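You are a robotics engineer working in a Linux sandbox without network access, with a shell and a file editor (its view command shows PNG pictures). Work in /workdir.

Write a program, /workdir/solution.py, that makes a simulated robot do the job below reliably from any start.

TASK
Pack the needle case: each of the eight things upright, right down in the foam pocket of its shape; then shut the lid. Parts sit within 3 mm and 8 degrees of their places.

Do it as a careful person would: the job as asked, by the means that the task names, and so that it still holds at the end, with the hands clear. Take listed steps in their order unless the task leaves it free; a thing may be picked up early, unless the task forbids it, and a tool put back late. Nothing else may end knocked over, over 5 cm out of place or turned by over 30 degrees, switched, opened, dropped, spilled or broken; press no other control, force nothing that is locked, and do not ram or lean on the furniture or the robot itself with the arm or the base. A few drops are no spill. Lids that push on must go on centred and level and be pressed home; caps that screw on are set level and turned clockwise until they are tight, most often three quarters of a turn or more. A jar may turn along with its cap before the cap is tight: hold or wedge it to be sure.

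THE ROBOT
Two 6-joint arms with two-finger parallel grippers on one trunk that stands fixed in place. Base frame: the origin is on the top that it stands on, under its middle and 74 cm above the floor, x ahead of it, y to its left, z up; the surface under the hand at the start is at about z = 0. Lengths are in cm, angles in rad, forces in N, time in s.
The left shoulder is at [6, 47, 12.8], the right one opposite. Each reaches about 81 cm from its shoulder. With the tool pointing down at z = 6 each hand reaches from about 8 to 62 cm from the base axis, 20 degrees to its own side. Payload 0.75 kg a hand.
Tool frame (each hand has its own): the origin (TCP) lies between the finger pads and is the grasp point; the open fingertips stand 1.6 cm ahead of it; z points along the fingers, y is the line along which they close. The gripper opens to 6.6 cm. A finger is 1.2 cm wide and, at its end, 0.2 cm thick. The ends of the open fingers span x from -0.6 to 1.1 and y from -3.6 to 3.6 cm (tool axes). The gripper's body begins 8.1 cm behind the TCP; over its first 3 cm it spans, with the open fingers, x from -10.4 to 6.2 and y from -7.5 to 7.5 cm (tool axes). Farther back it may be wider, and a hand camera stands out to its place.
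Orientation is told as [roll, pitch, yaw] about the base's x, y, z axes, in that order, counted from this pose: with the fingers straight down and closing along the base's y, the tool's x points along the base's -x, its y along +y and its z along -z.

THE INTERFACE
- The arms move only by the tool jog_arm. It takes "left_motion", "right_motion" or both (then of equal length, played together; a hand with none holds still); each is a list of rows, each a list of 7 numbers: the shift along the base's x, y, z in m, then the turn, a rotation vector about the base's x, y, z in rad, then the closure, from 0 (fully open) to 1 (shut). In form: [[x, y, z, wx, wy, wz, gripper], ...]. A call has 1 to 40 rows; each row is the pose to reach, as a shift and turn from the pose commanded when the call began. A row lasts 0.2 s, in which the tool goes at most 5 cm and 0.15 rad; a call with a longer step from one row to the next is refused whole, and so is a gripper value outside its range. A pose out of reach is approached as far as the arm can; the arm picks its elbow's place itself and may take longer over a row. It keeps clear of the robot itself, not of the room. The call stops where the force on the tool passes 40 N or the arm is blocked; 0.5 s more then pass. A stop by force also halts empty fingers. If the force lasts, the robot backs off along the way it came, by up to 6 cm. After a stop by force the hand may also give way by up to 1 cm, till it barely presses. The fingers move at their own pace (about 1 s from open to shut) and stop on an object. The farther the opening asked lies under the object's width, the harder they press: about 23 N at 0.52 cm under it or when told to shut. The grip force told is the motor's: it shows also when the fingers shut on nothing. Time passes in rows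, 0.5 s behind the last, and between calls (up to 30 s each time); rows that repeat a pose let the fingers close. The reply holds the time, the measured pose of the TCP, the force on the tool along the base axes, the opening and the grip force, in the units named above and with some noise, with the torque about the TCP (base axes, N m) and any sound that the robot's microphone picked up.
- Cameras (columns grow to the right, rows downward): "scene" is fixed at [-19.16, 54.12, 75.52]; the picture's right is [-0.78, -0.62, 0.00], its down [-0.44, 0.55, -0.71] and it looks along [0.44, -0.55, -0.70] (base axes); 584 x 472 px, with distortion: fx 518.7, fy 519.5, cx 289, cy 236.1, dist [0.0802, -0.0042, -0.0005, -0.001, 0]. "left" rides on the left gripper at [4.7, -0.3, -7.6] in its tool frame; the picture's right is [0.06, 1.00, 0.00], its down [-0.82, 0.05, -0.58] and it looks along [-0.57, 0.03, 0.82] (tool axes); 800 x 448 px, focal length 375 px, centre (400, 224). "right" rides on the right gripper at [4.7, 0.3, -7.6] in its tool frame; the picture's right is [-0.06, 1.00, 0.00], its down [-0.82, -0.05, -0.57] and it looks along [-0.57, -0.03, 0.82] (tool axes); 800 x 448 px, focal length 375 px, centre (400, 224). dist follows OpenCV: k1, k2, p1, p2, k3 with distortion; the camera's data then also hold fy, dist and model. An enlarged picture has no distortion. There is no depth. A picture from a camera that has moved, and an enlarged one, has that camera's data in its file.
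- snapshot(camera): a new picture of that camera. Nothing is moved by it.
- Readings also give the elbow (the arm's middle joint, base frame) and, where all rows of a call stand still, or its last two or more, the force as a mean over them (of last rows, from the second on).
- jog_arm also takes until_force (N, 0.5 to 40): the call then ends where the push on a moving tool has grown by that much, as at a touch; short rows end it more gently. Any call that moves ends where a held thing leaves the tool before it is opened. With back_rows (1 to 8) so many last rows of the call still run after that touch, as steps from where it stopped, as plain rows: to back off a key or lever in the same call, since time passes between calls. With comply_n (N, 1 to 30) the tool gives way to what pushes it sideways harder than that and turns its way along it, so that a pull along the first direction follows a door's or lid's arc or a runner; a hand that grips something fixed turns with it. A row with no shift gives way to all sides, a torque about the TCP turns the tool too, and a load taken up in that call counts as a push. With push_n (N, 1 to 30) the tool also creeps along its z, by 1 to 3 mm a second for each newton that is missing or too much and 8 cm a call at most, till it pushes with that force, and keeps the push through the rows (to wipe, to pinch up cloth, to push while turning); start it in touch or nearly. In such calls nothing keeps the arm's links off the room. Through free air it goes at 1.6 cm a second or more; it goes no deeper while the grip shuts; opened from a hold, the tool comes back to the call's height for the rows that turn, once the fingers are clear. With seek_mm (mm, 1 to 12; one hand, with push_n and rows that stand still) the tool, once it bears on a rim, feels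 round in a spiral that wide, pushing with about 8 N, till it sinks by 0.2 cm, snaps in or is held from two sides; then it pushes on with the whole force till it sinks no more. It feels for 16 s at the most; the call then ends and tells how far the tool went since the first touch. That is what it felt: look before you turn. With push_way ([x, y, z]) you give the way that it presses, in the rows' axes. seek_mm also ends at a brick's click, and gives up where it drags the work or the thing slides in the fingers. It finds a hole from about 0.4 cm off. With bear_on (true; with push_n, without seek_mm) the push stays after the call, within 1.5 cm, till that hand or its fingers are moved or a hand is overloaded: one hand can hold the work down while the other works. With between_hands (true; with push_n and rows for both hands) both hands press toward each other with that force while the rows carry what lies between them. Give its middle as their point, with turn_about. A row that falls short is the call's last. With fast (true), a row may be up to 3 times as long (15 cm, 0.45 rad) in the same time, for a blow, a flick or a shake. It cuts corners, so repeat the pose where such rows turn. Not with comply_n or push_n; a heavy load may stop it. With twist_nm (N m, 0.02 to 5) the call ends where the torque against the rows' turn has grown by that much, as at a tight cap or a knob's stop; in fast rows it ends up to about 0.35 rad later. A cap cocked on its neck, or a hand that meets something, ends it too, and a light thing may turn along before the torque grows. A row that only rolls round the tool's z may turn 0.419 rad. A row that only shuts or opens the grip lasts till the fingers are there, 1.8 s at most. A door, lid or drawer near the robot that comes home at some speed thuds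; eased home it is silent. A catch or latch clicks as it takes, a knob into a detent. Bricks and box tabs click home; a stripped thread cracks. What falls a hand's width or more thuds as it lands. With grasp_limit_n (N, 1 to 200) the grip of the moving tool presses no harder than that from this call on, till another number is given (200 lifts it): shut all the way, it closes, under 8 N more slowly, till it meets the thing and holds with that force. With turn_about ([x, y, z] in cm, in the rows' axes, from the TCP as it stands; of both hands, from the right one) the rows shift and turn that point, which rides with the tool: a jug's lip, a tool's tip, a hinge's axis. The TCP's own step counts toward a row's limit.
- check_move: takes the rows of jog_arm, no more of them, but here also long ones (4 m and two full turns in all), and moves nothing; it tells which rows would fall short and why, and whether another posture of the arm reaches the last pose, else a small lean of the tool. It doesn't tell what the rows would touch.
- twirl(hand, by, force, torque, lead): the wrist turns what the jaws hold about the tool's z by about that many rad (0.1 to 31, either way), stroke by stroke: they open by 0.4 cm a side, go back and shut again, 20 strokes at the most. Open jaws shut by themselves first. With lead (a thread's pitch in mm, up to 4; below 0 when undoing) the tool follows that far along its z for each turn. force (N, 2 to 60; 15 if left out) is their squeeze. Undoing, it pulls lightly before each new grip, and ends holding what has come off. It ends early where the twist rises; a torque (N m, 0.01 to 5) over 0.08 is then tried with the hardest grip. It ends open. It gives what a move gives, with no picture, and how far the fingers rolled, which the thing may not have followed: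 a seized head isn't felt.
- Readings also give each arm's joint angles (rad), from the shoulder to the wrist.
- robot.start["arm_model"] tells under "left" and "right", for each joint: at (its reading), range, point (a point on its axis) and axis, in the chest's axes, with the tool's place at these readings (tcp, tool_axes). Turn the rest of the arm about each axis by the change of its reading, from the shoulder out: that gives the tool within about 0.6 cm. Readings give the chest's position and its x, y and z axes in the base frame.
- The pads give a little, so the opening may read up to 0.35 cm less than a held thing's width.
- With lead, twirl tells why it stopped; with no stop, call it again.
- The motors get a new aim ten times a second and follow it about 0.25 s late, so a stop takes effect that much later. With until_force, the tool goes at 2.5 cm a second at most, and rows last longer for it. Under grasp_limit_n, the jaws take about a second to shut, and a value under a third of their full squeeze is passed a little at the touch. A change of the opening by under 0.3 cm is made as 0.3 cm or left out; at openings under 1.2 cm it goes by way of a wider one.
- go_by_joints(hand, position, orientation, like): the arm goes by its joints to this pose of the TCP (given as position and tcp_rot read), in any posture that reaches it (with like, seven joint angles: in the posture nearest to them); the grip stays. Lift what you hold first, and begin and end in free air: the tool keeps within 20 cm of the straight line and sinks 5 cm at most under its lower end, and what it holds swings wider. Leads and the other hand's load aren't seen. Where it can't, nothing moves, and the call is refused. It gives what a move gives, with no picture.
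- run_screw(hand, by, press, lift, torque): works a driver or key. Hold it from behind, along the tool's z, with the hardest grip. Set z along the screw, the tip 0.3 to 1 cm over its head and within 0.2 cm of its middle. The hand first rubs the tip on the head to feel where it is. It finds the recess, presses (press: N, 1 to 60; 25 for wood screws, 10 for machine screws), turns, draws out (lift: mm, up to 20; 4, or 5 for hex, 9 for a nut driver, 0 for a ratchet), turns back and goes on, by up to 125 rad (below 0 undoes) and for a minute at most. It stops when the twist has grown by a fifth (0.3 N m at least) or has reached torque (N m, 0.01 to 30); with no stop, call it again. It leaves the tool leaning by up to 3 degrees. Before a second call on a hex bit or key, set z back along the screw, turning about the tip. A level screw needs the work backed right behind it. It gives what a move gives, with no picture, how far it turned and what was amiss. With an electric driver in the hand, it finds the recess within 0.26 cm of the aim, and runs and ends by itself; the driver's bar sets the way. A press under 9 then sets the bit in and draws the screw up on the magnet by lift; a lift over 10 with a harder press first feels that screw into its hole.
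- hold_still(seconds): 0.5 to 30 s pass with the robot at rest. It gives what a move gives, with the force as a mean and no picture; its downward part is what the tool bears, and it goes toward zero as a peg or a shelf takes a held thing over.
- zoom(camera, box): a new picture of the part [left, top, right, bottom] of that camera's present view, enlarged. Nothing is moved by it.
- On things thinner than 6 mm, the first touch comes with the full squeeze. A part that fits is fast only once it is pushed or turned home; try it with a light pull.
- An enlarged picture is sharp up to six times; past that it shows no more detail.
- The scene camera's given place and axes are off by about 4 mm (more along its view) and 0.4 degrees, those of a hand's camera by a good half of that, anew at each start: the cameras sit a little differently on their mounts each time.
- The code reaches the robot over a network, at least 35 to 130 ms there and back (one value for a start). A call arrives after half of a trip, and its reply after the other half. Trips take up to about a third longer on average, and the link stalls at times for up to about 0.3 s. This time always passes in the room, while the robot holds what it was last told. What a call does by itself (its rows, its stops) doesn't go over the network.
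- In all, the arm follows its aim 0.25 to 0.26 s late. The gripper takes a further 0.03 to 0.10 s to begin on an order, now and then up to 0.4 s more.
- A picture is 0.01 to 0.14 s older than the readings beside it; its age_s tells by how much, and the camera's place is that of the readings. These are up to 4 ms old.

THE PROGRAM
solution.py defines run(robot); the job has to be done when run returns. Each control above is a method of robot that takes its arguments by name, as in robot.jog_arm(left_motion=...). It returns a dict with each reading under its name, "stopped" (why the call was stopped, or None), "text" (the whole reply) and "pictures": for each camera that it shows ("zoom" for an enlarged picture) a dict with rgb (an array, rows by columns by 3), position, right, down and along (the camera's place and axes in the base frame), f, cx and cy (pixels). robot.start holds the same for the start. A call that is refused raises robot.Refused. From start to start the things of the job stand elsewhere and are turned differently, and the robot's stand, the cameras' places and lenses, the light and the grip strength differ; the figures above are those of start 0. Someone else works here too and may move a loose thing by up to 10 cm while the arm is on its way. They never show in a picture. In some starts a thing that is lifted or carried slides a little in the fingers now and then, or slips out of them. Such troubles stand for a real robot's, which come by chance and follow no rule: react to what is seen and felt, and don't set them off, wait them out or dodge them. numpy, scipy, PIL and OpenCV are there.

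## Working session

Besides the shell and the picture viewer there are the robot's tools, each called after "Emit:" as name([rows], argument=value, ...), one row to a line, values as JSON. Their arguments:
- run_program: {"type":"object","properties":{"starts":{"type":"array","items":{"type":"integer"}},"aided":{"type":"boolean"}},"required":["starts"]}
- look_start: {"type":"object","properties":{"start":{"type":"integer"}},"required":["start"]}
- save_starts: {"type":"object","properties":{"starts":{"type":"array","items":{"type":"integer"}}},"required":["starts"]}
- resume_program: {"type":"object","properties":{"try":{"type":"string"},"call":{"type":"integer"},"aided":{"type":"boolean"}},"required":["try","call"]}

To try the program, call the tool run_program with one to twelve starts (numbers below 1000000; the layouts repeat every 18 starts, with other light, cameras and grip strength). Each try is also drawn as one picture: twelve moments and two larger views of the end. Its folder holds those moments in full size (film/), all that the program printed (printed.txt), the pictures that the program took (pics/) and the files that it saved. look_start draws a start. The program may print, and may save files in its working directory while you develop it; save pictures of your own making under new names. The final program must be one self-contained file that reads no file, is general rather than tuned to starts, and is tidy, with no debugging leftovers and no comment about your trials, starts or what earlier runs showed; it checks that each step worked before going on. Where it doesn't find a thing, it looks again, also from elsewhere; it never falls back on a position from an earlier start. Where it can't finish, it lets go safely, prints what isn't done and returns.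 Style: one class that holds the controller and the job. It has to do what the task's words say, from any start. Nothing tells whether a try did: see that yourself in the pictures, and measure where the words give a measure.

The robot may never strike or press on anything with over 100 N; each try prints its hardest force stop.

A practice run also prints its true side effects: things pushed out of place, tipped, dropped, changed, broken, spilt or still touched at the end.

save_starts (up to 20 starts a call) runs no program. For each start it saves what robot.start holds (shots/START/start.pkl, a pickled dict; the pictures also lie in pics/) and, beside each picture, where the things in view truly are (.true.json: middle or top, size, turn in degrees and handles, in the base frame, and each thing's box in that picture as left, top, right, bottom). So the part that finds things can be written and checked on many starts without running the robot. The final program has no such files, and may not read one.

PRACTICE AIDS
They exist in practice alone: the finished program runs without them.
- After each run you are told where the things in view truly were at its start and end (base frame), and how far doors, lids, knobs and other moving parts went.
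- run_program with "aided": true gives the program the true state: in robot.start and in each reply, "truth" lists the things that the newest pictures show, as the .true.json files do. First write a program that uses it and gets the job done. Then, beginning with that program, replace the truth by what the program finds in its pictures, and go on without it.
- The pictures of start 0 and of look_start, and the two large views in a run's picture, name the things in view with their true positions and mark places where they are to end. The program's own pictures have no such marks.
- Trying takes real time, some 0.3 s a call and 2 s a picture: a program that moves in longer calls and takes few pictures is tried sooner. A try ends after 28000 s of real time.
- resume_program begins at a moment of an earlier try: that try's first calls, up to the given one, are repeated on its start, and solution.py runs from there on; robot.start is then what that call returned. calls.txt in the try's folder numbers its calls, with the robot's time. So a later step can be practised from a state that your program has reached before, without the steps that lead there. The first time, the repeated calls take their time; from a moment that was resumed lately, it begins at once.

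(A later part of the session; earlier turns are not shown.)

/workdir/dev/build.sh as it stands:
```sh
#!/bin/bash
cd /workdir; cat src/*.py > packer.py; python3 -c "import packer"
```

Emit:
run_program(starts=[2009,2017,2002,2001,1102,2013,2014,2007], aided=true)

```text
start 2009: the program ran to its end; ended at 160 s after 46 calls; force stops 0; side effects: none; picture: runs/038_start2009/film.png
truly, at the start (base frame, cm): needle case middle [34.3, -8.9, 2.3], turned -97.0 degrees; record weight middle [17.7, -27.5, 2.0], turned 95.0 degrees; record centre middle [37.5, 23.6, 1.3], turned -123.0 degrees; record centre middle [19.4, -36.3, 1.3], turned -5.0 degrees; stylus cleaner bottle middle [13.3, 21.8, 2.8], turned 16.0 degrees; record brush middle [27.3, -36.7, 1.7], turned -61.0 degrees; stylus box middle [52.8, 1.5, 1.7], turned -135.0 degrees; stylus box middle [40.3, -40.4, 1.7], turned -151.0 degrees; music drive middle [13.2, -5.1, 2.2], turned 78.0 degrees; needle case lid middle [49.4, -10.8, 11.6], turned to 110.0 degrees (shut 0.0, open 110.0)
truly, at the end (base frame, cm): needle case middle [34.3, -8.9, 2.3], turned -97.0 degrees; record weight middle [17.7, -27.5, 2.0], turned 95.0 degrees; record centre middle [37.5, 23.6, 1.3], turned -123.0 degrees; record centre middle [19.4, -36.3, 1.3], turned -5.0 degrees; record brush middle [27.3, -36.7, 1.7], turned -61.0 degrees; stylus box middle [40.3, -40.4, 1.7], turned -151.0 degrees; music drive middle [13.2, -5.1, 2.2], turned 78.0 degrees; needle case lid middle [49.4, -10.8, 11.6], turned to 110.0 degrees (shut 0.0, open 110.0)
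truly, parts that move: needle case lid turns from 0 (shut) to 110 (open) degrees: 110 at the start, 110 to 110 on the way, 110 at the end
69.0/68.0 69.0/68.0
67.5/67.5 67.0/55.0 68.0/67.5 67.5/67.5

start 2017: the program ran to its end; ended at 163 s after 48 calls; force stops 0; side effects: none; picture: runs/038_start2017/film.png
truly, at the start (base frame, cm): needle case middle [33.1, -2.3, 2.3], turned -89.0 degrees; record weight middle [27.2, -22.3, 2.0], turned 57.0 degrees; record centre middle [35.5, 35.5, 1.3], turned 64.0 degrees; record centre middle [28.5, -38.1, 1.3], turned 25.0 degrees; stylus cleaner bottle middle [18.7, 14.4, 2.8], turned 114.0 degrees; record brush middle [47.6, -24.0, 1.7], turned 16.0 degrees; stylus box middle [58.0, 18.2, 1.7], turned 25.0 degrees; stylus box middle [45.8, -38.9, 1.7], turned -32.0 degrees; music drive middle [50.6, 7.9, 2.2], turned -178.0 degrees; needle case lid middle [48.3, -1.9, 11.6], turned to 110.0 degrees (shut 0.0, open 110.0)
truly, at the end (base frame, cm): needle case middle [33.1, -2.3, 2.3], turned -89.0 degrees; record weight middle [27.2, -22.3, 2.0], turned 57.0 degrees; record centre middle [35.5, 35.5, 1.3], turned 64.0 degrees; record centre middle [28.5, -38.1, 1.3], turned 25.0 degrees; stylus cleaner bottle middle [18.7, 14.4, 2.8], turned 114.0 degrees; record brush middle [47.6, -24.0, 1.7], turned 16.0 degrees; stylus box middle [58.0, 18.2, 1.7], turned 25.0 degrees; stylus box middle [45.8, -38.9, 1.7], turned -32.0 degrees; music drive middle [50.6, 7.9, 2.2], turned -178.0 degrees
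truly, parts that move: needle case lid turns from 0 (shut) to 110 (open) degrees: 110 at the start, 110 to 110 on the way, 110 at the end
73.0/62.5 73.0/62.5
72.5/62.5 72.5/55.0 73.0/63.5 72.5/63.0

start 2002: the program ran to its end; ended at 163 s after 47 calls; force stops 0; side effects: none; picture: runs/038_start2002/film.png
truly, at the start (base frame, cm): needle case middle [22.9, -1.2, 2.3], turned -158.0 degrees; record weight middle [40.1, -42.3, 2.0], turned -163.0 degrees; record centre middle [38.9, 20.9, 1.3], turned -167.0 degrees; record centre middle [28.0, -45.1, 1.3], turned -135.0 degrees; stylus cleaner bottle middle [23.8, 37.8, 2.8], turned -161.0 degrees; record brush middle [49.3, -9.8, 1.7], turned 84.0 degrees; stylus box middle [44.7, 32.5, 1.7], turned -119.0 degrees; stylus box middle [44.8, -26.4, 1.7], turned -36.0 degrees; music drive middle [50.7, 23.2, 2.2], turned 139.0 degrees; needle case lid middle [28.7, -15.3, 11.6], turned to 110.0 degrees (shut 0.0, open 110.0)
truly, at the end (base frame, cm): needle case middle [22.9, -1.2, 2.3], turned -158.0 degrees; record weight middle [40.1, -42.3, 2.0], turned -163.0 degrees; record centre middle [38.9, 20.9, 1.3], turned -167.0 degrees; record centre middle [28.0, -45.1, 1.3], turned -135.0 degrees; stylus cleaner bottle middle [23.8, 37.8, 2.8], turned -161.0 degrees; record brush middle [49.3, -9.8, 1.7], turned 84.0 degrees; stylus box middle [44.7, 32.5, 1.7], turned -119.0 degrees; stylus box middle [44.8, -26.4, 1.7], turned -36.0 degrees; music drive middle [50.7, 23.2, 2.2], turned 139.0 degrees; needle case lid middle [28.7, -15.3, 11.6], turned to 110.0 degrees (shut 0.0, open 110.0)
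truly, parts that move: needle case lid turns from 0 (shut) to 110 (open) degrees: 110 at the start, 110 to 110 on the way, 110 at the end
73.5/61.0 73.5/61.0
72.5/63.5 73.0/55.0 72.0/63.0 72.5/63.5

start 2001: the program ran to its end; ended at 152 s after 44 calls; force stops 0; side effects: none; picture: runs/038_start2001/film.png
truly, at the start (base frame, cm): needle case middle [36.2, 4.5, 2.3], turned 119.0 degrees; record weight middle [38.3, -27.3, 2.0], turned 141.0 degrees; record centre middle [11.5, 1.2, 1.3], turned 60.0 degrees; record centre middle [17.1, -14.9, 1.3], turned 142.0 degrees; stylus cleaner bottle middle [26.5, 37.1, 2.8], turned -115.0 degrees; record brush middle [28.6, -24.4, 1.7], turned 53.0 degrees; stylus box middle [47.8, 28.6, 1.7], turned 67.0 degrees; stylus box middle [47.3, -16.9, 1.7], turned 85.0 degrees; music drive middle [12.9, 10.1, 2.2], turned -142.0 degrees; needle case lid middle [22.9, -2.8, 11.6], turned to 110.0 degrees (shut 0.0, open 110.0)
truly, at the end (base frame, cm): needle case middle [36.2, 4.5, 2.3], turned 119.0 degrees; record weight middle [38.3, -27.3, 2.0], turned 141.0 degrees; record centre middle [11.5, 1.2, 1.3], turned 60.0 degrees; record centre middle [17.1, -14.9, 1.3], turned 142.0 degrees; stylus cleaner bottle middle [26.5, 37.1, 2.8], turned -115.0 degrees; record brush middle [28.6, -24.4, 1.7], turned 53.0 degrees; stylus box middle [47.8, 28.6, 1.7], turned 67.0 degrees; stylus box middle [47.3, -16.9, 1.7], turned 85.0 degrees; music drive middle [12.9, 10.1, 2.2], turned -142.0 degrees; needle case lid middle [22.9, -2.8, 11.6], turned to 110.0 degrees (shut 0.0, open 110.0)
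truly, parts that move: needle case lid turns from 0 (shut) to 110 (open) degrees: 110 at the start, 110 to 110 on the way, 110 at the end
68.5/60.5 68.5/60.5
67.5/58.0 68.0/55.0 67.0/58.0 67.5/58.0

start 1102: the program ran to its end; ended at 174 s after 50 calls; force stops 0; side effects: none; picture: runs/038_start1102/film.png
truly, at the start (base frame, cm): needle case middle [22.9, -1.2, 2.3], turned -158.0 degrees; record weight middle [40.1, -42.3, 2.0], turned -163.0 degrees; record centre middle [38.9, 20.9, 1.3], turned -167.0 degrees; stylus cleaner bottle middle [23.8, 37.8, 2.8], turned -161.0 degrees; record brush middle [49.3, -9.8, 1.7], turned 84.0 degrees; stylus box middle [44.7, 32.5, 1.7], turned -119.0 degrees; stylus box middle [44.8, -26.4, 1.7], turned -36.0 degrees; music drive middle [50.7, 23.2, 2.2], turned 139.0 degrees; needle case lid middle [28.7, -15.3, 11.6], turned to 110.0 degrees (shut 0.0, open 110.0)
truly, at the end (base frame, cm): needle case middle [22.9, -1.2, 2.3], turned -158.0 degrees; record weight middle [40.1, -42.3, 2.0], turned -163.0 degrees; record centre middle [38.9, 20.9, 1.3], turned -167.0 degrees; record centre middle [28.0, -45.1, 1.3], turned -135.0 degrees; stylus cleaner bottle middle [23.8, 37.8, 2.8], turned -161.0 degrees; record brush middle [49.3, -9.8, 1.7], turned 84.0 degrees; stylus box middle [44.7, 32.5, 1.7], turned -119.0 degrees; stylus box middle [44.8, -26.4, 1.7], turned -36.0 degrees; music drive middle [50.7, 23.2, 2.2], turned 139.0 degrees; needle case lid middle [28.7, -15.3, 11.6], turned to 110.0 degrees (shut 0.0, open 110.0)
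truly, parts that move: needle case lid turns from 0 (shut) to 110 (open) degrees: 110 at the start, 110 to 110 on the way, 110 at the end
73.5/58.0 73.5/58.0
72.5/63.5 73.0/55.0 72.0/63.0 72.5/63.5

start 2013: the program ran to its end; ended at 176 s after 50 calls; force stops 0; side effects: none; picture: runs/038_start2013/film.png
truly, at the start (base frame, cm): needle case middle [36.9, -6.8, 2.3], turned 16.0 degrees; record weight middle [40.2, -37.6, 2.0], turned 64.0 degrees; record centre middle [36.3, 23.8, 1.3], turned -7.0 degrees; record centre middle [7.6, -28.6, 1.3], turned 36.0 degrees; stylus cleaner bottle middle [46.2, 32.2, 2.8], turned -146.0 degrees; record brush middle [45.9, -25.5, 1.7], turned 65.0 degrees; stylus box middle [27.8, 15.5, 1.7], turned 168.0 degrees; music drive middle [14.8, 16.2, 2.2], turned 107.0 degrees; needle case lid middle [32.8, 7.8, 11.6], turned to 110.0 degrees (shut 0.0, open 110.0)
truly, at the end (base frame, cm): needle case middle [36.9, -6.8, 2.3], turned 16.0 degrees; record weight middle [40.2, -37.6, 2.0], turned 64.0 degrees; record centre middle [36.3, 23.8, 1.3], turned -7.0 degrees; record centre middle [7.6, -28.6, 1.3], turned 36.0 degrees; stylus cleaner bottle middle [46.2, 32.2, 2.8], turned -146.0 degrees; record brush middle [45.9, -25.5, 1.7], turned 65.0 degrees; stylus box middle [27.8, 15.5, 1.7], turned 168.0 degrees; stylus box middle [22.1, -34.2, 1.7], turned -130.0 degrees; music drive middle [14.8, 16.2, 2.2], turned 107.0 degrees; needle case lid middle [32.8, 7.8, 11.6], turned to 110.0 degrees (shut 0.0, open 110.0)
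truly, parts that move: needle case lid turns from 0 (shut) to 110 (open) degrees: 110 at the start, 110 to 110 on the way, 110 at the end
68.5/67.0 68.5/67.0
68.5/67.0 67.5/55.0 68.5/67.5 68.0/67.5

start 2014: the program ran to its end; ended at 184 s after 48 calls; force stops 0; side effects: none; picture: runs/038_start2014/film.png
truly, at the start (base frame, cm): needle case middle [39.1, 5.0, 2.3], turned -167.0 degrees; record weight middle [50.6, -20.3, 2.0], turned 140.0 degrees; record centre middle [36.4, 23.8, 1.3], turned -70.0 degrees; record centre middle [13.5, -22.3, 1.3], turned -77.0 degrees; stylus cleaner bottle middle [21.4, 24.1, 2.8], turned 48.0 degrees; record brush middle [19.7, -11.1, 1.7], turned -108.0 degrees; stylus box middle [20.8, 33.7, 1.7], turned 143.0 degrees; stylus box middle [27.7, -17.8, 1.7], turned -123.0 degrees; music drive middle [21.1, 16.0, 2.2], turned 0.0 degrees; needle case lid middle [42.4, -9.8, 11.6], turned to 110.0 degrees (shut 0.0, open 110.0)
truly, at the end (base frame, cm): needle case middle [39.1, 5.0, 2.3], turned -167.0 degrees; record weight middle [50.6, -20.3, 2.0], turned 140.0 degrees; record centre middle [36.4, 23.8, 1.3], turned -70.0 degrees; record centre middle [13.5, -22.3, 1.3], turned -77.0 degrees; stylus cleaner bottle middle [21.4, 24.1, 2.8], turned 48.0 degrees; record brush middle [19.7, -11.1, 1.7], turned -108.0 degrees; stylus box middle [20.8, 33.7, 1.7], turned 143.0 degrees; stylus box middle [27.7, -17.8, 1.7], turned -123.0 degrees; music drive middle [21.1, 16.0, 2.2], turned 0.0 degrees; needle case lid middle [42.4, -9.8, 11.6], turned to 110.0 degrees (shut 0.0, open 110.0)
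truly, parts that move: needle case lid turns from 0 (shut) to 110 (open) degrees: 110 at the start, 110 to 110 on the way, 110 at the end
68.0/55.0 68.0/55.0
67.0/55.0 67.5/55.0 68.0/62.5 67.5/62.5

start 2007: the program ran to its end; ended at 165 s after 48 calls; force stops 0; side effects: none; picture: runs/038_start2007/film.png
truly, at the start (base frame, cm): needle case middle [39.2, -7.3, 2.3], turned 74.0 degrees; record weight middle [41.0, -35.0, 2.0], turned 73.0 degrees; record centre middle [28.3, 34.3, 1.3], turned -138.0 degrees; record centre middle [12.1, -35.0, 1.3], turned 97.0 degrees; stylus cleaner bottle middle [42.2, 16.8, 2.8], turned -131.0 degrees; record brush middle [12.3, -25.5, 1.7], turned -159.0 degrees; stylus box middle [16.4, 6.9, 1.7], turned -48.0 degrees; stylus box middle [27.1, -39.7, 1.7], turned 133.0 degrees; music drive middle [30.6, 17.0, 2.2], turned 71.0 degrees; needle case lid middle [24.6, -3.1, 11.6], turned to 110.0 degrees (shut 0.0, open 110.0)
truly, at the end (base frame, cm): needle case middle [39.2, -7.3, 2.3], turned 74.0 degrees; record weight middle [41.0, -35.0, 2.0], turned 73.0 degrees; record centre middle [28.3, 34.3, 1.3], turned -138.0 degrees; record centre middle [12.1, -35.0, 1.3], turned 97.0 degrees; stylus cleaner bottle middle [42.2, 16.8, 2.8], turned -131.0 degrees; record brush middle [12.3, -25.5, 1.7], turned -159.0 degrees; stylus box middle [16.4, 6.9, 1.7], turned -48.0 degrees; stylus box middle [27.1, -39.7, 1.7], turned 133.0 degrees; music drive middle [30.6, 17.0, 2.2], turned 71.0 degrees; needle case lid middle [24.6, -3.1, 11.6], turned to 110.0 degrees (shut 0.0, open 110.0)
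truly, parts that move: needle case lid turns from 0 (shut) to 110 (open) degrees: 110 at the start, 110 to 110 on the way, 110 at the end
72.0/53.5 72.0/53.5
72.0/67.5 71.5/55.0 72.5/67.5 72.0/67.5
```

```bash
cd /workdir && ls && bash dev/build.sh && wc -l packer.py && cat dev/whole.py && cat dev/wrap.py | head -80
```

```text
__pycache__
dev
packer.py
pics
runs
shots
solution.py
src
start0
v
1781 packer.py
import sys; sys.path.insert(0,'/workdir/dev')
from wrap import *
def run(robot):
    d=Dev(robot)
    try: d.work()
    except Exception: traceback.print_exc(file=LOG); print(traceback.format_exc()[-400:])
    d.p('END',[int(k.filled) for k in d.pockets],d.shut,'setbacks',d.setbacks,'cpu %.0f'%time.process_time())
    print('END',sum(k.filled for k in d.pockets),d.shut,'setbacks',d.setbacks)
    pickle.dump({k:v for k,v in d.__dict__.items() if k in('bias','doubt','walls','whites')},open('state.pkl','wb'))
import sys, time, pickle, traceback, builtins; sys.path.insert(0,'/workdir')
from packer import *
import packer
np.set_printoptions(precision=2,suppress=True,linewidth=200)
NAME={k.name:k for k in KINDS}
LOG=open('log.txt','w')
def log(*a): print(*a,file=LOG,flush=True)
packer.print=log
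def short(k): return k.name.split()[-1]
class Spy:
    """counts calls and keeps the newest truth"""
    def __init__(s,r): s.r=r; s.start=r.start; s.n=0; s.truth=r.start.get('truth'); s.Refused=r.Refused; s.case=[t for t in s.truth or [] if t['name']=='needle case']
    def __getattr__(s,name):
        def f(**kw):
            s.n+=1; o=getattr(s.r,name)(**kw)
            if o.get('truth') is not None:
                s.truth=o['truth']; c=[t for t in s.truth if t['name']=='needle case']
                if c and s.case and (c[0]['centre'],c[0]['yaw'])!=(s.case[0]['centre'],s.case[0]['yaw']): log(f'[{s.n}] TRUECASE moved',s.case[0]['centre'],s.case[0]['yaw'],c[0]['centre'],c[0]['yaw'])
                s.case=c or s.case
                for t in s.truth:
                    if 'now' in t and abs(t['now']-s.__dict__.get('lid',110))>.15: log(f'[{s.n}] LID',t['now']); s.lid=t['now']
            if o.get('stopped'): log(f'[{s.n}] STOPPED',o['stopped'][:90])
            t=[l for l in o['text'].split('\n') if 'every row' not in l and any(w in l for w in ('reach','sound','hear','click','thud'))]
            if t: log(f'[{s.n}] TEXT',t)
            return o
        return f
class Dev(Packer):
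    pics=True; verbose=False
    def __init__(s,robot):
        super().__init__(Spy(robot)); s.k=0; s.lastfit=None
    def p(s,*a): log(f'[{s.robot.n}]',*a)
    def true_of(s,kind,near):
        c=[t for t in (s.robot.truth or []) if t['name']==kind.name]
        return min(c,key=lambda t:length(np.array(t['centre'])-near)) if c else None
    def look(s,camera):
        v=super().look(camera); v.n=s.robot.n; s.lastview=v; return v
    def look_closer(s,view,thing,*a):
        v=super().look_closer(view,thing,*a); v.n=s.robot.n; s.lastview=v; return v
    def save(s,view,tag,fits=(),case=False):
        if not s.pics: return
        im=np.clip(view.image[:,:,::-1]*1.2,0,255).astype(np.uint8).copy()
        for f in fits:
            for P,uv,c in s.silhouette(view,f.kind,f.pose): cv2.polylines(im,[cv2.convexHull(np.clip(uv*16,-99999,99999).astype(np.int32))],True,(255,255,0),1,shift=4)
        if case and s.case_known:
            C=s.case_pose(); P,_,y=case_edges(carry(inverse(C),view.pose[:3,3])[0],[k for k in s.pockets if not k.filled]); P=carry(C,P); ok=s.shows(view,P,s.lid_boxes(s.lid_angle))
            for u in pixels_of(view,P[ok]): cv2.circle(im,(int(round(u[0])),int(round(u[1]))),1,(255,0,255),-1)
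        cv2.imwrite(f'd{getattr(view,"n",0):04d}_{tag}.jpg',im,[cv2.IMWRITE_JPEG_QUALITY,80])
    def fit_case(s,view,guess=None):
        b=s.case_pose(); v0=view.pose.copy(); ok=super().fit_case(view,guess); n=packer.converge.last[2:]
        if n[1]>40 and (s.verbose or (not ok and n[1]>90) or length(change(b,s.case_pose())[:2])>.3): s.p('case',view.camera,ok,int(n[0]),n[1],'cam',change(v0,view.pose)*[1,1,1,57,57,57],'case',change(b,s.case_pose())[[0,1,5]]*[1,1,57])
        if (not ok and n[1]>80): s.save(view,'case',case=True)
        return ok
    def tell(s,t):
        m=middle(t); tr=s.true_of(t.kind,m); tilt=np.degrees(np.arccos(np.clip(t.pose[2,2],-1,1)))
        return '%s(%.1f,%.1f %.2f/%.1f%s%s%s%s)'%(short(t.kind),m[0],m[1],t.score,t.seen,'' if t.sure else '?','' if tilt<10 else ' UP%s'%t.pose[:3,2].round(1),' err%.1f'%length(m-tr['centre']) if tr else '',' WRONG%d'%tr['tilt'] if tr and abs(tr['tilt']-tilt)>10 else '')
    def observe(s,view,*a):
        th=super().observe(view,*a)
        s.p('obs',view.camera,*map(s.tell,th)); s.save(view,'obs',th); return th
    def look_at(s,*a):
        v=super().look_at(*a); s.seenfrom=getattr(s,'seenfrom',[])[-2:]+[v]; return v
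    def examine(s,thing):
        n=len(s.loose)
        try: super().examine(thing)
        finally:
            ok=len(s.loose)==n
            s.p('EXAMINE',s.tell(s.loose[-1]) if ok else 'lost',*['%.3f-%.2f'%(f.merit,s.sinking(f)) for f in s.fits[-5:]])
            for v in s.seenfrom: s.save(v,'exam',s.loose[-1:] if ok else [s.lastfit])
            if s.pics: pickle.dump(dict(views=[{k:(x.astype(np.float16) if k=='image' else x) for k,x in vars(v).items() if k not in('smooth','masks')} for v in s.seenfrom],thing=(thing.kind.name,thing.pose),bias=s.bias,filled=[k.filled for k in s.pockets],truth=s.true_of(thing.kind,middle(thing))),open(f'exam{s.robot.n}.pkl','wb'))
    def fit_thing(s,*a,**k):
        f=super().fit_thing(*a,**k); s.prevfit=s.lastfit; s.lastfit=f; s.fits=getattr(s,'fits',[])[-5:]+[f]; return f
    def measure_held(s,arm):
        h=s.hands[arm].held; b=h.pose.copy()
        try: return super().measure_held(arm)
        finally:
            if s.holding(arm) and not sys.exc_info()[0]:
                v=s.lastview; f=Record(kind=h.kind,pose=v.pose@inverse(v.mount)@h.pose); m=middle(f); tr=s.true_of(h.kind,m); A,B=s.prevfit,s.lastfit; Hh=shift(z=h.kind.half[2])
                s.p('held',short(h.kind),'SLIP' if h.anchor is h.pose else '','%.2f/%d/%.2f %.2f/%d/%.2f'%(A.score,A.fitting,A.share,B.score,B.fitting,B.share),'d',change(b@Hh,h.pose@Hh)[[0,1,2,4]]*[1,1,1,57],*(['err',s.rel(m)-s.trel(tr['centre']),'tilt %.1f vs'%np.degrees(np.arccos(min(1,f.pose[2,2]))),tr['tilt']] if tr else []))
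                s.save(v,'held',[f],True)
    def rel(s,m): return carry(inverse(s.case_pose()),m)[0]
    def trel(s,m): return carry(inverse(truecase(s.robot.case)),m)[0]
```

```bash
cd /workdir && cat src/00_head.py src/90_run.py src/50_plan.py
```

```text
"""Packs the needle case and shuts its lid.

Lengths are in cm, angles in rad, and poses are 4 x 4 matrices in the base frame. The arms read their
poses wrongly by some degrees, so the case, whose shape is known, serves to calibrate the arms and the
cameras. Each thing is then measured on the table, in the fingers and in its pocket.
"""
from types import SimpleNamespace as Record

import cv2
import numpy as np
from scipy.sparse.csgraph import dijkstra
from scipy.spatial.transform import Rotation

# ---------------------------------------------------------------------------------------------- geometry

X, Y, Z = 0, 1, 2


def shift(x=0.0, y=0.0, z=0.0):
    """A translation; arrays give a stack of them."""
    offset = np.stack(np.broadcast_arrays(x, y, z), -1)
    pose = np.tile(np.eye(4), offset.shape[:-1] + (1, 1))
    pose[..., :3, 3] = offset
    return pose


def turn(axis, angle):
    """A rotation about a coordinate axis; an array gives a stack of them."""
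    pose = np.tile(np.eye(4), np.shape(angle) + (1, 1))
    i, j = (axis + 1) % 3, (axis + 2) % 3
    pose[..., i, i] = pose[..., j, j] = np.cos(angle)
    pose[..., j, i] = np.sin(angle)
    pose[..., i, j] = -np.sin(angle)
    return pose


def nudge(step):
    """The pose of a shift and a rotation vector, given as six numbers."""
    step = np.array(step, float)
    pose = shift(step[..., 0], step[..., 1], step[..., 2])
    pose[..., :3, :3] = Rotation.from_rotvec(step[..., 3:].reshape(-1, 3)).as_matrix().reshape(step.shape[:-1] + (3, 3))
    return pose


def change(start, end):
    """The shift and the rotation vector, in base axes, that lead from one pose to another."""
    spin = Rotation.from_matrix(end[..., :3, :3] @ np.swapaxes(start[..., :3, :3], -1, -2))
    return np.concatenate([end[..., :3, 3] - start[..., :3, 3], spin.as_rotvec()], -1)


def moved(pose, step):
    """The pose after such a change."""
    result = nudge(step) @ pose
    result[..., :3, 3] = pose[..., :3, 3] + np.asarray(step)[..., :3]
    return result


def inverse(pose):
    return np.linalg.inv(pose)


def carry(pose, points):
    """Points (n x 3) taken through a pose or a stack of poses."""
    return np.atleast_2d(points) @ np.swapaxes(pose[..., :3, :3], -1, -2) + pose[..., None, :3, 3]


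def length(vectors):
    return np.linalg.norm(vectors, axis=-1)


def grid(*values):
    """All combinations of the values, one to a row."""
    return np.stack(np.meshgrid(*values, indexing='ij'), -1).reshape(-1, len(values)).astype(float)


CORNERS = grid([-1, 1], [-1, 1], [-1, 1])


def circle(count):
    return np.linspace(0, 2 * np.pi, count, endpoint=False)


def box(pose, half, radius=0.0):
    """An obstacle: a box that is padded all round by the radius."""
    return Record(into=inverse(pose), half=np.array(half, float), radius=radius)


def distances(points, boxes):
    """How far each point lies outside the nearest of the boxes."""
    flat = points.reshape(-1, 3).T.astype(np.float32)
    least = np.full(flat.shape[1], 99.0, np.float32)
    for solid in boxes:
        into, half = solid.into.astype(np.float32), solid.half.astype(np.float32)
        beyond = np.abs(into[:3, :3] @ flat + into[:3, 3:]) - half[:, None]
        outside = np.sqrt((np.maximum(beyond, 0) ** 2).sum(0))
        least = np.minimum(least, outside + np.minimum(beyond.max(0), 0) - solid.radius)
    return least.reshape(points.shape[:-1])


def hidden(eye, points, boxes):
    """Whether a box lies between the eye and each point."""
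    hit = np.zeros(np.broadcast_shapes(np.shape(eye), points.shape)[:-1], bool)
    for solid in boxes:
        start, half = carry(solid.into, eye), solid.half + solid.radius
        way = carry(solid.into, points) - start + 1e-9
        first, second = (-half - start) / way, (half - start) / way
        enter, leave = np.minimum(first, second).max(-1), np.maximum(first, second).min(-1)
        hit |= (enter < leave) & (enter < 1) & (leave > 0)
    return hit


def cheapest_way(prices, price_of):
    """The cheapest way from node 0 to node 1, or None. The prices of the legs are low guesses, and a
    function gives the true price of those that are worth it."""
    known = np.zeros(prices.shape, bool)
    while True:
        totals, onward = dijkstra(prices, indices=1, return_predecessors=True)
        if np.isinf(totals[0]):
            return None
        way = [0]
        while way[-1] != 1:
            way.append(onward[way[-1]])
        if known[way[:-1], way[1:]].all():
            return way
        for i, j in zip(way, way[1:]):
            if not known[i, j]:
                prices[i, j] = prices[j, i] = price_of(i, j)
                known[i, j] = known[j, i] = True
            if np.isinf(prices[i, j]):
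                break


# ---------------------------------------------------------------------------------------------- the robot

ARMS = ('left', 'right')
SIDE = {'left': 1, 'right': -1}
JOINT_SIGNS = {'left': np.array([-1, 1, 1, -1, 1, -1]), 'right': np.ones(6)}
SHOULDER_X, SHOULDER_Y, SHOULDER_Z = 6.0, 47.0, 12.8
UPPER_ARM, ELBOW_OFFSET, FOREARM, HAND = 30.0, 6.0, 30.0, 19.97
LOWEST = np.array([-2.6, -1.6, 0.42, -2.4, 0.25, -2.9])
HIGHEST = np.array([2.6, 1.17, 2.9, 2.4, 2.1, 2.9])
SAG = np.array([0, -0.025, -0.004, 0, 0, 0])
PLAY = np.array([0.005, 0.010, 0.006, 0.002, 0.002, 0.005])
OPEN = 6.6
DOWN = turn(Y, np.pi)
PINCH = shift(0.37, 0.0, 1.5)
HOVER, BACK = shift(z=4.5), shift(z=-4.5)
TAKING_ROOM, LEAVING_ROOM = 1.6, 0.8

# Balls (x, y, z, radius) in the tool frame that cover the hand. A finger's y counts from its pad.
FINGER_BALLS = np.array([[x, y, z, radius] for xs, y, z, radius in (
    ((0.0, 0.75), 0.1, 1.45, 0.15), ((-0.1, 0.7), 0.35, 0.7, 0.5), ((-0.35, 0.7), 0.65, -0.5, 0.85),
    ((-0.6, 0.75), 1.05, -2.0, 1.2), ((-1.1, 0.3, 1.7), 1.4, -4.0, 1.6), ((-1.0, 1.7), 1.4, -6.2, 1.8)) for x in xs])
HAND_BALLS = np.array([[x, y, -9.6, 2.3] for x in (-1.4, 1.4) for y in (-6, -3, 0, 3, 6)] + [
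    [4.7, 0, -8.3, 2.2], [-8.6, -1.1, -9.9, 2.4], [-8.6, 1.1, -9.9, 2.4], [-6.8, 0, -12.2, 3.4],
    [0, 0, -13, 4.3], [0, 0, -16.5, 4.2], [0, 0, -20, 4.5]])
FINGER_SHAPES = [np.array([[0.87, 0.18, 1.58], [0.87, 0, 1.58], [-0.13, 0, 1.6], [-0.13, 0.18, 1.6],
                           [-2.5, 0.65, -4.9], [2.15, 3.05, -4.9], [2.15, 0.65, -4.9], [-2.5, 3.05, -4.9]]),
                 np.array([[x, y, z] for x, z in ((1.5, -2), (2.85, -4.3), (3.0, -5.3), (-1, -4.5), (1, -6))
                           for y in (0.45, 1.0 - 0.4 * z)])]
MAST = [box(shift(z=2.5), (0, 0, 2.5), 5.8), box(shift(-7.9, 0, 31) @ turn(Y, -0.3), (0, 0, 27), 3.0)]
FEET = [box(shift(SHOULDER_X - 5, side * SHOULDER_Y), (5, 0, 6), 10.7) for side in SIDE.values()]


def limbs(arm, joints):
    """The poses of upper arm, forearm and tool at these joint angles."""
    waist, shoulder, elbow, roll, pitch, twist = np.moveaxis(joints, -1, 0)
    upper = shift(SHOULDER_X, SIDE[arm] * SHOULDER_Y, SHOULDER_Z) @ turn(Z, waist) @ turn(Y, shoulder)
    fore = upper @ shift(ELBOW_OFFSET, 0, UPPER_ARM) @ turn(Y, elbow)
    return upper, fore, fore @ shift(z=FOREARM) @ turn(Z, roll) @ turn(Y, pitch) @ turn(Z, twist) @ shift(z=HAND)


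def tool_pose(arm, joints):
    return limbs(arm, joints)[2]


def solve_joints(arm, tool):
    """The joint angles that put the tool at a pose; not numbers where it is out of reach."""
    wrist = tool[..., :3, 3] - HAND * tool[..., :3, Z] - [SHOULDER_X, SIDE[arm] * SHOULDER_Y, SHOULDER_Z]
    upper, offset = np.hypot(UPPER_ARM, ELBOW_OFFSET), np.arctan2(ELBOW_OFFSET, UPPER_ARM)
    cosine = (length(wrist) ** 2 - upper ** 2 - FOREARM ** 2) / (2 * upper * FOREARM)
    bend = np.arccos(np.where(np.abs(cosine) <= 1, cosine, np.nan))
    waist = np.arctan2(wrist[..., Y], wrist[..., X])
    shoulder = (np.arctan2(length(wrist[..., :2]), wrist[..., Z]) - offset
                - np.arctan2(FOREARM * np.sin(bend), upper + FOREARM * cosine))
    rest = turn(Y, -shoulder - bend - offset) @ turn(Z, -waist) @ tool
    return np.stack([waist, shoulder, bend + offset, np.arctan2(rest[..., Y, Z], rest[..., X, Z]),
                     np.arccos(np.clip(rest[..., Z, Z], -1, 1)), np.arctan2(rest[..., Z, Y], -rest[..., Z, X])], -1)


def reserve(joints):
    """How far the joints stay from their limits; negative where a pose can't be reached."""
    return np.nan_to_num(np.minimum(joints - LOWEST, HIGHEST - joints).min(-1), nan=-1.0)


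def arm_balls(arm, joints, gap):
    """Centres and radii of balls that cover the arm."""
    upper, fore, tool = limbs(arm, joints)
    parts = [(tool @ shift(y=side * gap / 2), FINGER_BALLS * [1, side, 1, 1]) for side in (1, -1)]
    parts += [(tool, HAND_BALLS), (fore, grid([0], [0], np.arange(0, 30, 4.5), [4.5])),
              (upper, grid([0], [0], [14, 22, 29], [5.0]))]
    return (np.concatenate([carry(pose, balls[:, :3]) for pose, balls in parts], -2),
            np.concatenate([balls[:, 3] for _, balls in parts]))


# ---------------------------------------------------------------------------------------------- the things

def lathe(*profile):
    """Points on a turned shape, from (radius, height) pairs."""
    return np.array([[r * np.cos(angle), r * np.sin(angle), z] for r, z in profile for angle in circle(40)])


def block(half_x, half_y, low, high, fillet):
    """Points on a box with rounded edges."""
    ways = np.array([way for way in grid(range(3), range(3), range(3)) if way.max() == 2])
    corner = np.array([half_x, half_y, (high - low) / 2]) - fillet + fillet * ways / length(ways)[:, None]
    return np.vstack([corner * signs for signs in CORNERS]) + [0, 0, (low + high) / 2]


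def grip(width, height, slide=0.0, across=Y, lean=np.pi, price=0.0):
    """Ways to pinch a thing across an axis: tool poses in its frame, each with the width and a price."""
    leans, slides = grid(np.arange(-lean, lean, np.pi / 36), np.unique(np.linspace(-slide, slide, 5))).T
    axes = {X: [turn(Z, np.pi / 2)], Y: [np.eye(4)], Z: [turn(X, np.pi / 2), turn(X, -np.pi / 2)]}[across]
    return [Record(pose=shift(x, 0, height) @ axis @ turn(Y, angle) @ DOWN @ inverse(PINCH), width=width,
                   price=price + 0.5 * abs(x)) for axis in axes for angle, x in zip(leans, slides)]


# Lowest and highest hue in degrees, and least saturation.
COLOURS = {'maroon': (-35, -3, 0.3), 'red': (-8, 11, 0.42), 'orange': (12, 36, 0.38), 'wood': (11, 37, 0.33),
           'brass': (33, 58, 0.38), 'yellow': (36, 66, 0.35), 'green': (105, 165, 0.3), 'blue': (-160, -122, 0.3)}

# A thing stands on the origin of its frame, with its length along x, and looks the same in so many
# turns about z. It is a stack of convex slabs, each with its colour if that isn't black or white.
ROUND = 24
WEIGHT = Record(
    name='record weight', half=np.array([2.6, 2.6, 1.95]), turns=ROUND, colour='brass',
    slabs=[(lathe((2.57, 0), (2.6, 0.03), (2.6, 1.77), (2.57, 1.8)), 'brass'),
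           (lathe((1.2, 1.8), (1.2, 3.81), (1.11, 3.9)), 'brass')],
    grips=grip(2.4, 2.6, lean=np.pi / 3) + grip(5.2, 0.9, price=3.0))
CENTRE = Record(
    name='record centre', half=np.array([1.9, 1.9, 1.3]), turns=ROUND, colour='red',
    slabs=[(lathe((1.85, 0), (1.9, 0.05), (1.9, 2.08), (1.6, 2.35), (1.0, 2.5), (0.36, 2.6)), 'red'),
           (lathe((0.36, 2.6), (0.36, 2.61)), None)],
    grips=grip(3.8, 1.55, lean=np.pi / 3) + grip(3.8, 0.9, price=3.0))
BOTTLE = Record(
    name='stylus cleaner bottle', half=np.array([1.2, 1.2, 2.8]), turns=ROUND, colour='green',
    slabs=[(lathe((1.1, 0), (1.2, 0.1), (1.2, 1.15)), 'green'), (lathe((1.21, 1.15), (1.21, 2.95)), None),
           (lathe((1.2, 2.95), (1.2, 3.72), (0.81, 4.1)), 'green'),
           (lathe((0.81, 4.1), (0.81, 5.5), (0.71, 5.6)), 'green')],
    grips=grip(1.6, 4.65, lean=np.pi / 3) + grip(2.4, 2.6, price=3.0))
BRUSH = Record(
    name='record brush', half=np.array([4.2, 1.1, 1.7]), turns=2, colour='wood',
    slabs=[(block(4.07, 0.97, 0, 0.8, 0.1), 'maroon'), (block(4.2, 1.1, 0.8, 3.4, 0.4), 'wood')],
    grips=grip(2.2, 2.15, slide=2.4) + grip(2.2, 1.4, price=3.0) + grip(3.4, 1.7, slide=2.4, across=Z, price=3.0))
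STYLUS_BOX = Record(
    name='stylus box', half=np.array([1.6, 1.6, 1.7]), turns=4, colour='orange',
    slabs=[(block(1.6, 1.6, 0, 3.4, 0.16), 'orange'), (lathe((1.08, 3.4), (1.08, 3.41)), None)],
    grips=grip(3.2, 2.2) + grip(3.2, 1.6, price=3.0))
DRIVE = Record(
    name='music drive', half=np.array([2.9, 0.8, 2.2]), turns=2, colour='blue',
    slabs=[(block(2.9, 0.8, 0, 4.4, 0.24), 'blue')],
    grips=grip(1.6, 3.2, slide=1.6) + grip(5.8, 3.2, across=X, price=3.0)
    + grip(1.6, 2.2, price=3.0) + grip(5.8, 2.2, across=X, price=4.0))
KINDS = (WEIGHT, CENTRE, BOTTLE, BRUSH, STYLUS_BOX, DRIVE)


def middle(thing):
    return carry(thing.pose, [0, 0, thing.kind.half[Z]])[0]


def thing_box(thing):
    return box(thing.pose @ shift(z=thing.kind.half[Z]), thing.kind.half)


def same_place(first, second):
    """Whether two sightings take up the same room."""
    return (length(middle(first) - middle(second)) < 3.0
            or min(distances(middle(a), [thing_box(b)]) for a, b in ((first, second), (second, first))) < 1.0)


def alike(kind):
    """The turns after which a thing looks the same."""
    return turn(Z, circle(kind.turns))


def resting(kind):
    """The ways in which a thing can lie with its middle over the origin, each with the number of
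    quarter turns in the fingers that it takes to stand it up."""
    ways = [(np.eye(4), 0), (turn(Y, np.pi / 2), 1), (turn(Y, np.pi), 2)]
    if kind.turns == 2:
        ways.append((turn(X, np.pi / 2), 1 if 2 * kind.half[X] < OPEN else 2))
    return [(shift(z=np.abs(way[Z, :3]) @ kind.half) @ way @ shift(z=-kind.half[Z]), steps) for way, steps in ways]


def lying_poses(kind):
    """Poses that cover those ways, turned all round."""
    poses = []
    for way, _ in resting(kind):
        turns = kind.turns if abs(way[Z, Z]) > 0.5 else 1
        poses += list(turn(Z, circle(ROUND)[:ROUND // turns]) @ way)
    return poses


def lies_alike(kind, first, second):
    """Whether a thing has the same side up at two poses, and its top the same way if it doesn't stand."""
    same_side = kind.turns > 2 or abs(first[Z, :2] @ second[Z, :2]) + first[Z, Z] * second[Z, Z] > 0.9
    return same_side and first[:3, Z] @ second[:3, Z] > 0.9


# ---------------------------------------------------------------------------------------------- the case

# The case's frame lies on the table under the middle of the foam, with y toward the hinge.
CASE_X, CASE_Y, RIM_Z, RIM_WIDTH, FOAM_Z = 13.53, 8.04, 4.58, 0.48, 4.2
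CHAMFER, CLEARANCE = 0.155, 0.08
HINGE = shift(0, 8.3, 4.6)
LID_OPEN, LID_LENGTH, LID_DEPTH = np.radians(110), 16.34, 3.5
POCKETS = [(WEIGHT, shift(-9.0, 3.5, 2.8)), (CENTRE, shift(-2.0, 3.5, 3.2)), (CENTRE, shift(4.2, 3.5, 3.2)),
           (BOTTLE, shift(9.8, 3.8, 1.2)), (BRUSH, shift(-7.4, -3.7, 2.6)), (STYLUS_BOX, shift(0.4, -3.5, 2.6)),
           (STYLUS_BOX, shift(5.4, -3.5, 2.6)), (DRIVE, shift(10.3, -3.2, 1.8) @ turn(Z, np.pi / 2))]


def rectangle(half_x, half_y, count):
    """Points along the sides of a rectangle, and the outward normals there."""
    normals = np.repeat([[1.0, 0, 0], [0, 1, 0], [-1, 0, 0], [0, -1, 0]], count, 0)
    along = np.tile(np.linspace(-0.82, 0.82, count), 4)[:, None] * np.cross([0, 0, 1], normals)
    return (normals + along) * [half_x, half_y, 0], normals


def pocket_edge(kind):
    """Points round the floor of the pocket for a thing, and the outward normals there."""
    if kind.turns == ROUND:
        return lathe((kind.half[X] + CLEARANCE, 0)), lathe((1, 0))
    return rectangle(*kind.half[:2] + CLEARANCE, 9)


def pocket_margin(kind, points):
    """How far points lie within the pocket's walls, seen from above."""
    if kind.turns == ROUND:
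        return kind.half[X] + CLEARANCE - length(points[..., :2])
    return (kind.half[:2] + CLEARANCE - np.abs(points[..., :2])).min(-1)


# ---------------------------------------------------------------------------------------------- calibration

# The unknowns: joint offsets, camera mounts, the case's x, y and yaw, and what is amiss in a single view.
OFFSETS = {'left': slice(0, 6), 'right': slice(6, 12)}
MOUNTS = {'left': slice(12, 18), 'right': slice(18, 24), 'scene': slice(24, 30)}
CASE, VIEW = slice(30, 33), slice(33, 39)
VIEW_SPREAD = np.array([0.04] * 3 + [0.0012] * 3)
SPREAD = np.r_[[0.02, 0.01, 0.01, 0.04, 0.025, 0.04] * 2, ([0.3] * 3 + [0.005] * 3) * 2, [0.6] * 3, [0.008] * 3,
               20, 20, 1, VIEW_SPREAD]

    # ------------------------------------------------------------------------------------------ the job

    def survey(self):
        """Finds the walls, the case and the things, and calibrates both arms."""
        self.find_walls([self.view_of('scene', self.robot.start['pictures']['scene'])])
        for arm in ARMS:
            self.rise(arm)
        for arm in ARMS:
            self.park(arm)
        self.locate_case(self.look('scene'), anew=True)
        for arm in ARMS:
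            self.calibrate(arm, 6)
            self.park(arm)
        view = self.look('scene')
        self.locate_case(view)
        self.observe(view)
        self.find_walls([view] + [self.look(arm) for arm in ARMS])
        self.surveyed = True
        self.search()

    def advance(self):
        """Does the next step of the job."""
        for arm in ARMS:
            self.free_hand(arm)
        if not self.surveyed:
            return self.survey()
        for arm in ARMS if self.case_doubted else ():
            self.calibrate(arm, 2)
        if all(pocket.filled for pocket in self.pockets):
            return self.shut_lid()
        if self.lost_near is not None or not self.loose:
            self.search(self.lost_near)
            self.lost_near = None
        doubtful = [thing for thing in self.loose if not thing.sure]
        if doubtful:
            return self.examine(doubtful[0])
        move = self.next_move()
        try:
            self.take(move.arm, move.thing, move.grip)
            self.watch_case(self.look('scene'))
            if move.direct:
                self.insert(move.arm, move.pocket)
            else:
                self.set_down(move.arm, move.goal)
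        except self.Trouble:
            move.pocket.failures += 1
            self.upset.add(move.thing.kind.name)
            self.lost_near = self.tool(move.arm)[:3, 3]
            raise

    def attempt(self, step, *arguments):
        """Does a step, and counts a setback if it fails."""
        try:
            step(*arguments)
        except (self.Trouble, self.robot.Refused, ValueError, IndexError) as trouble:
            self.setbacks += 1
            print(f'Setback: {trouble}.')

    def work(self):
        """Works until the lid is shut or there have been too many setbacks, and then clears the hands."""
        for _ in range(80):
            if self.shut or self.setbacks > 25:
                break
            self.attempt(self.advance)
        for arm in ARMS:
            self.attempt(self.free_hand, arm)
            if self.holding(arm):
                self.attempt(self.lay_down, arm)
            self.attempt(self.park, arm)
        undone = [f'the {pocket.kind.name} is not packed' for pocket in self.pockets if not pocket.filled]
        undone += [] if self.shut else ['the lid is not shut']
        print(f"Not done: {'; '.join(undone)}." if undone else 'The case is packed and shut.')


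def run(robot):
    Packer(robot).work()

    # ------------------------------------------------------------------------------------------ choosing grips

    def holds(self, arm, thing, grips, taking, but=None, leeway=0.0):
        """For each grip, the lowest price of taking or leaving a thing with it, the tool's pose and the gap.

        To take a thing, the fingers may stand askew to it; it then turns as they close.
        """
        skews = np.array([0, -0.25, 0.25, -0.5, 0.5][:5 if taking and thing.kind.turns != ROUND else 1])
        spun = moved(thing.pose @ shift(z=thing.kind.half[Z]), np.outer(skews, [0, 0, 0, 0, 0, 1]))
        stands = (spun @ shift(z=-thing.kind.half[Z]))[:, None] @ alike(thing.kind)
        poses = stands.reshape(-1, 1, 4, 4) @ np.array([grip.pose for grip in grips])
        skews, widths = np.repeat(np.abs(skews), thing.kind.turns)[:, None], np.array([grip.width for grip in grips])
        gaps = np.minimum(widths + (TAKING_ROOM if taking else LEAVING_ROOM) + 4 * skews, OPEN)
        lean = np.arccos(np.clip(-poses[..., Z, Z], -1, 1))
        sight = poses[..., :2, :3] @ (self.hands[arm].mount - PINCH)[:3, 3] / 10
        end_on = np.exp(-(length(sight) / 0.3) ** 2)
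        prices = 3 * lean ** 2 + 1.5 * end_on + 14 * skews + 0.3 * length(poses[..., :3, X] - self.tool(arm)[:3, X])
        prices[(lean > 1.2 + leeway) | (np.abs(poses[..., Z, Y]) > 0.35) | (widths + 5 * skews > 6)] = np.inf
        for stage in (poses, self.before(poses)):
            good = np.isfinite(prices)
            prices[good] += self.strain(arm, stage[good], gaps[good], self.obstacles(but), leeway)
        best = prices.argmin(0), np.arange(len(grips))
        return prices[best] + [grip.price / 2 for grip in grips], poses[best], gaps[best]

    def before(self, poses):
        """From where the hand comes to tool poses: over the case from above, elsewhere along its fingers."""
        over_case = self.support((poses @ PINCH)[..., :3, 3]) > 0
        return np.where(over_case[..., None, None], HOVER @ poses, poses @ BACK)

    def plan(self, thing, pocket):
        """The best next move of a thing toward a pocket: into it, or to a place on the table from which it
        can be gripped better. Its price is infinite if there is none."""
        kind, seat = thing.kind, self.seated(pocket)
        takes = {arm: self.holds(arm, thing, kind.grips, True, thing)[0]
                 + pocket.failures * self.random.uniform(0, 1.5, len(kind.grips)) for arm in ARMS}
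        gives = {arm: self.holds(arm, seat, kind.grips, False, thing)[0] for arm in ARMS}
        direct = {arm: takes[arm] + gives[arm] for arm in ARMS}
        arm = min(ARMS, key=lambda arm: direct[arm].min())
        best = Record(price=direct[arm].min(), arm=arm, thing=thing, pocket=pocket, goal=seat, direct=True,
                      grip=kind.grips[direct[arm].argmin()])
        ideal = 9 + sum(min(prices.min() for prices in ends.values()) for ends in (takes, gives))
        if best.price <= ideal:
            return best
        grip_poses = alike(kind)[:, None] @ np.array([grip.pose for grip in kind.grips])

        def link(ends, stop, taking):
            """The lowest price, with arm and grip, for a move between one of the ends and the stop."""
            options = [(np.inf, None, None)]
            lean = np.arccos(np.clip(-(stop.pose @ grip_poses)[..., Z, Z], -1, 1)).min(0)
            for arm, prices in ends.items():
                rough = np.where(lean < 1.2, prices + 3 * lean ** 2, np.inf)
                chosen = [index for index in np.argsort(rough)[:40] if np.isfinite(rough[index])]
                if chosen:
                    totals = prices[chosen] + self.holds(arm, stop, [kind.grips[i] for i in chosen], taking, thing)[0]
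                    options.append((totals.min(), arm, kind.grips[chosen[totals.argmin()]]))
            return min(options, key=lambda option: option[0])

        ways = resting(kind)
        steps_now = max(ways, key=lambda way: np.abs(way[0][Z, :2]) @ np.abs(thing.pose[Z, :2])
                        + way[0][Z, Z] * thing.pose[Z, Z])[1]
        ways = [way for way in ways if steps_now - 1 <= way[1] <= steps_now]
        for count, place in enumerate(self.free_places(thing, 200)):
            lying, steps = ways[count % len(ways)]
            stop = Record(kind=kind, pose=place @ lying)
            first, arm, grip = link(takes, stop, False)
            if first + 6 < best.price:
                handy = min(length(place[:2, 3] - [32, side * 27]) for side in SIDE.values())
                onward = 30 * (steps + 1) + handy / 2 if steps_now else np.inf
                price = 6 + first + min(link(gives, stop, True)[0], onward)
                if price < best.price:
                    best = Record(price=price, arm=arm, thing=thing, pocket=pocket, goal=stop, direct=False, grip=grip)
            if best.price < ideal + 0.1 * count:
                break
        return best

    def free_places(self, thing, count):
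        """Poses on the table, turned at random, where there is room for a thing."""
        spots = self.random.uniform([12, -42, 3], [54, 42, 3], (6 * count, 3))
        spots = spots[distances(spots, self.obstacles(thing)[1:]) > length(thing.kind.half) + 3][:count]
        return shift(spots[:, X], spots[:, Y]) @ turn(Z, self.random.uniform(0, 2 * np.pi, len(spots)))

    def is_open(self, pocket, thing):
        """Whether no loose thing but this one lies in or across a pocket."""
        edge = pocket_edge(pocket.kind)[0]
        mouth = carry(self.seated(pocket).pose, np.vstack([edge, edge / 2]) + [0, 0, FOAM_Z + 0.5 - pocket.seat[Z, 3]])
        return distances(mouth, [thing_box(other) for other in self.loose if other is not thing]).min() > 0

    def next_move(self):
        """The move to make next. Things that lie about in the case come first, then the pockets that are
        hard to reach. Pockets that gave trouble more than once come later."""
        def rank(pocket, thing):
            place = self.seated(pocket).pose[:2, 3]
            reach = min(length(place - [SHOULDER_X, side * SHOULDER_Y]) for side in SIDE.values())
            if self.support(middle(thing)):
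                return pocket.failures // 2 - 2, 0.0
            return pocket.failures // 2, -reach

        pairs = [(pocket, thing) for pocket in self.pockets for thing in self.loose
                 if thing.kind is pocket.kind and not pocket.filled and self.is_open(pocket, thing)]
        for turn_rank in sorted({rank(*pair) for pair in pairs}):
            move = min((self.plan(thing, pocket) for pocket, thing in pairs if rank(pocket, thing) == turn_rank),
                       key=lambda move: move.price)
            if np.isfinite(move.price):
                return move
        self.setbacks += 3
        raise self.Trouble('no thing can be taken to its pocket')
```

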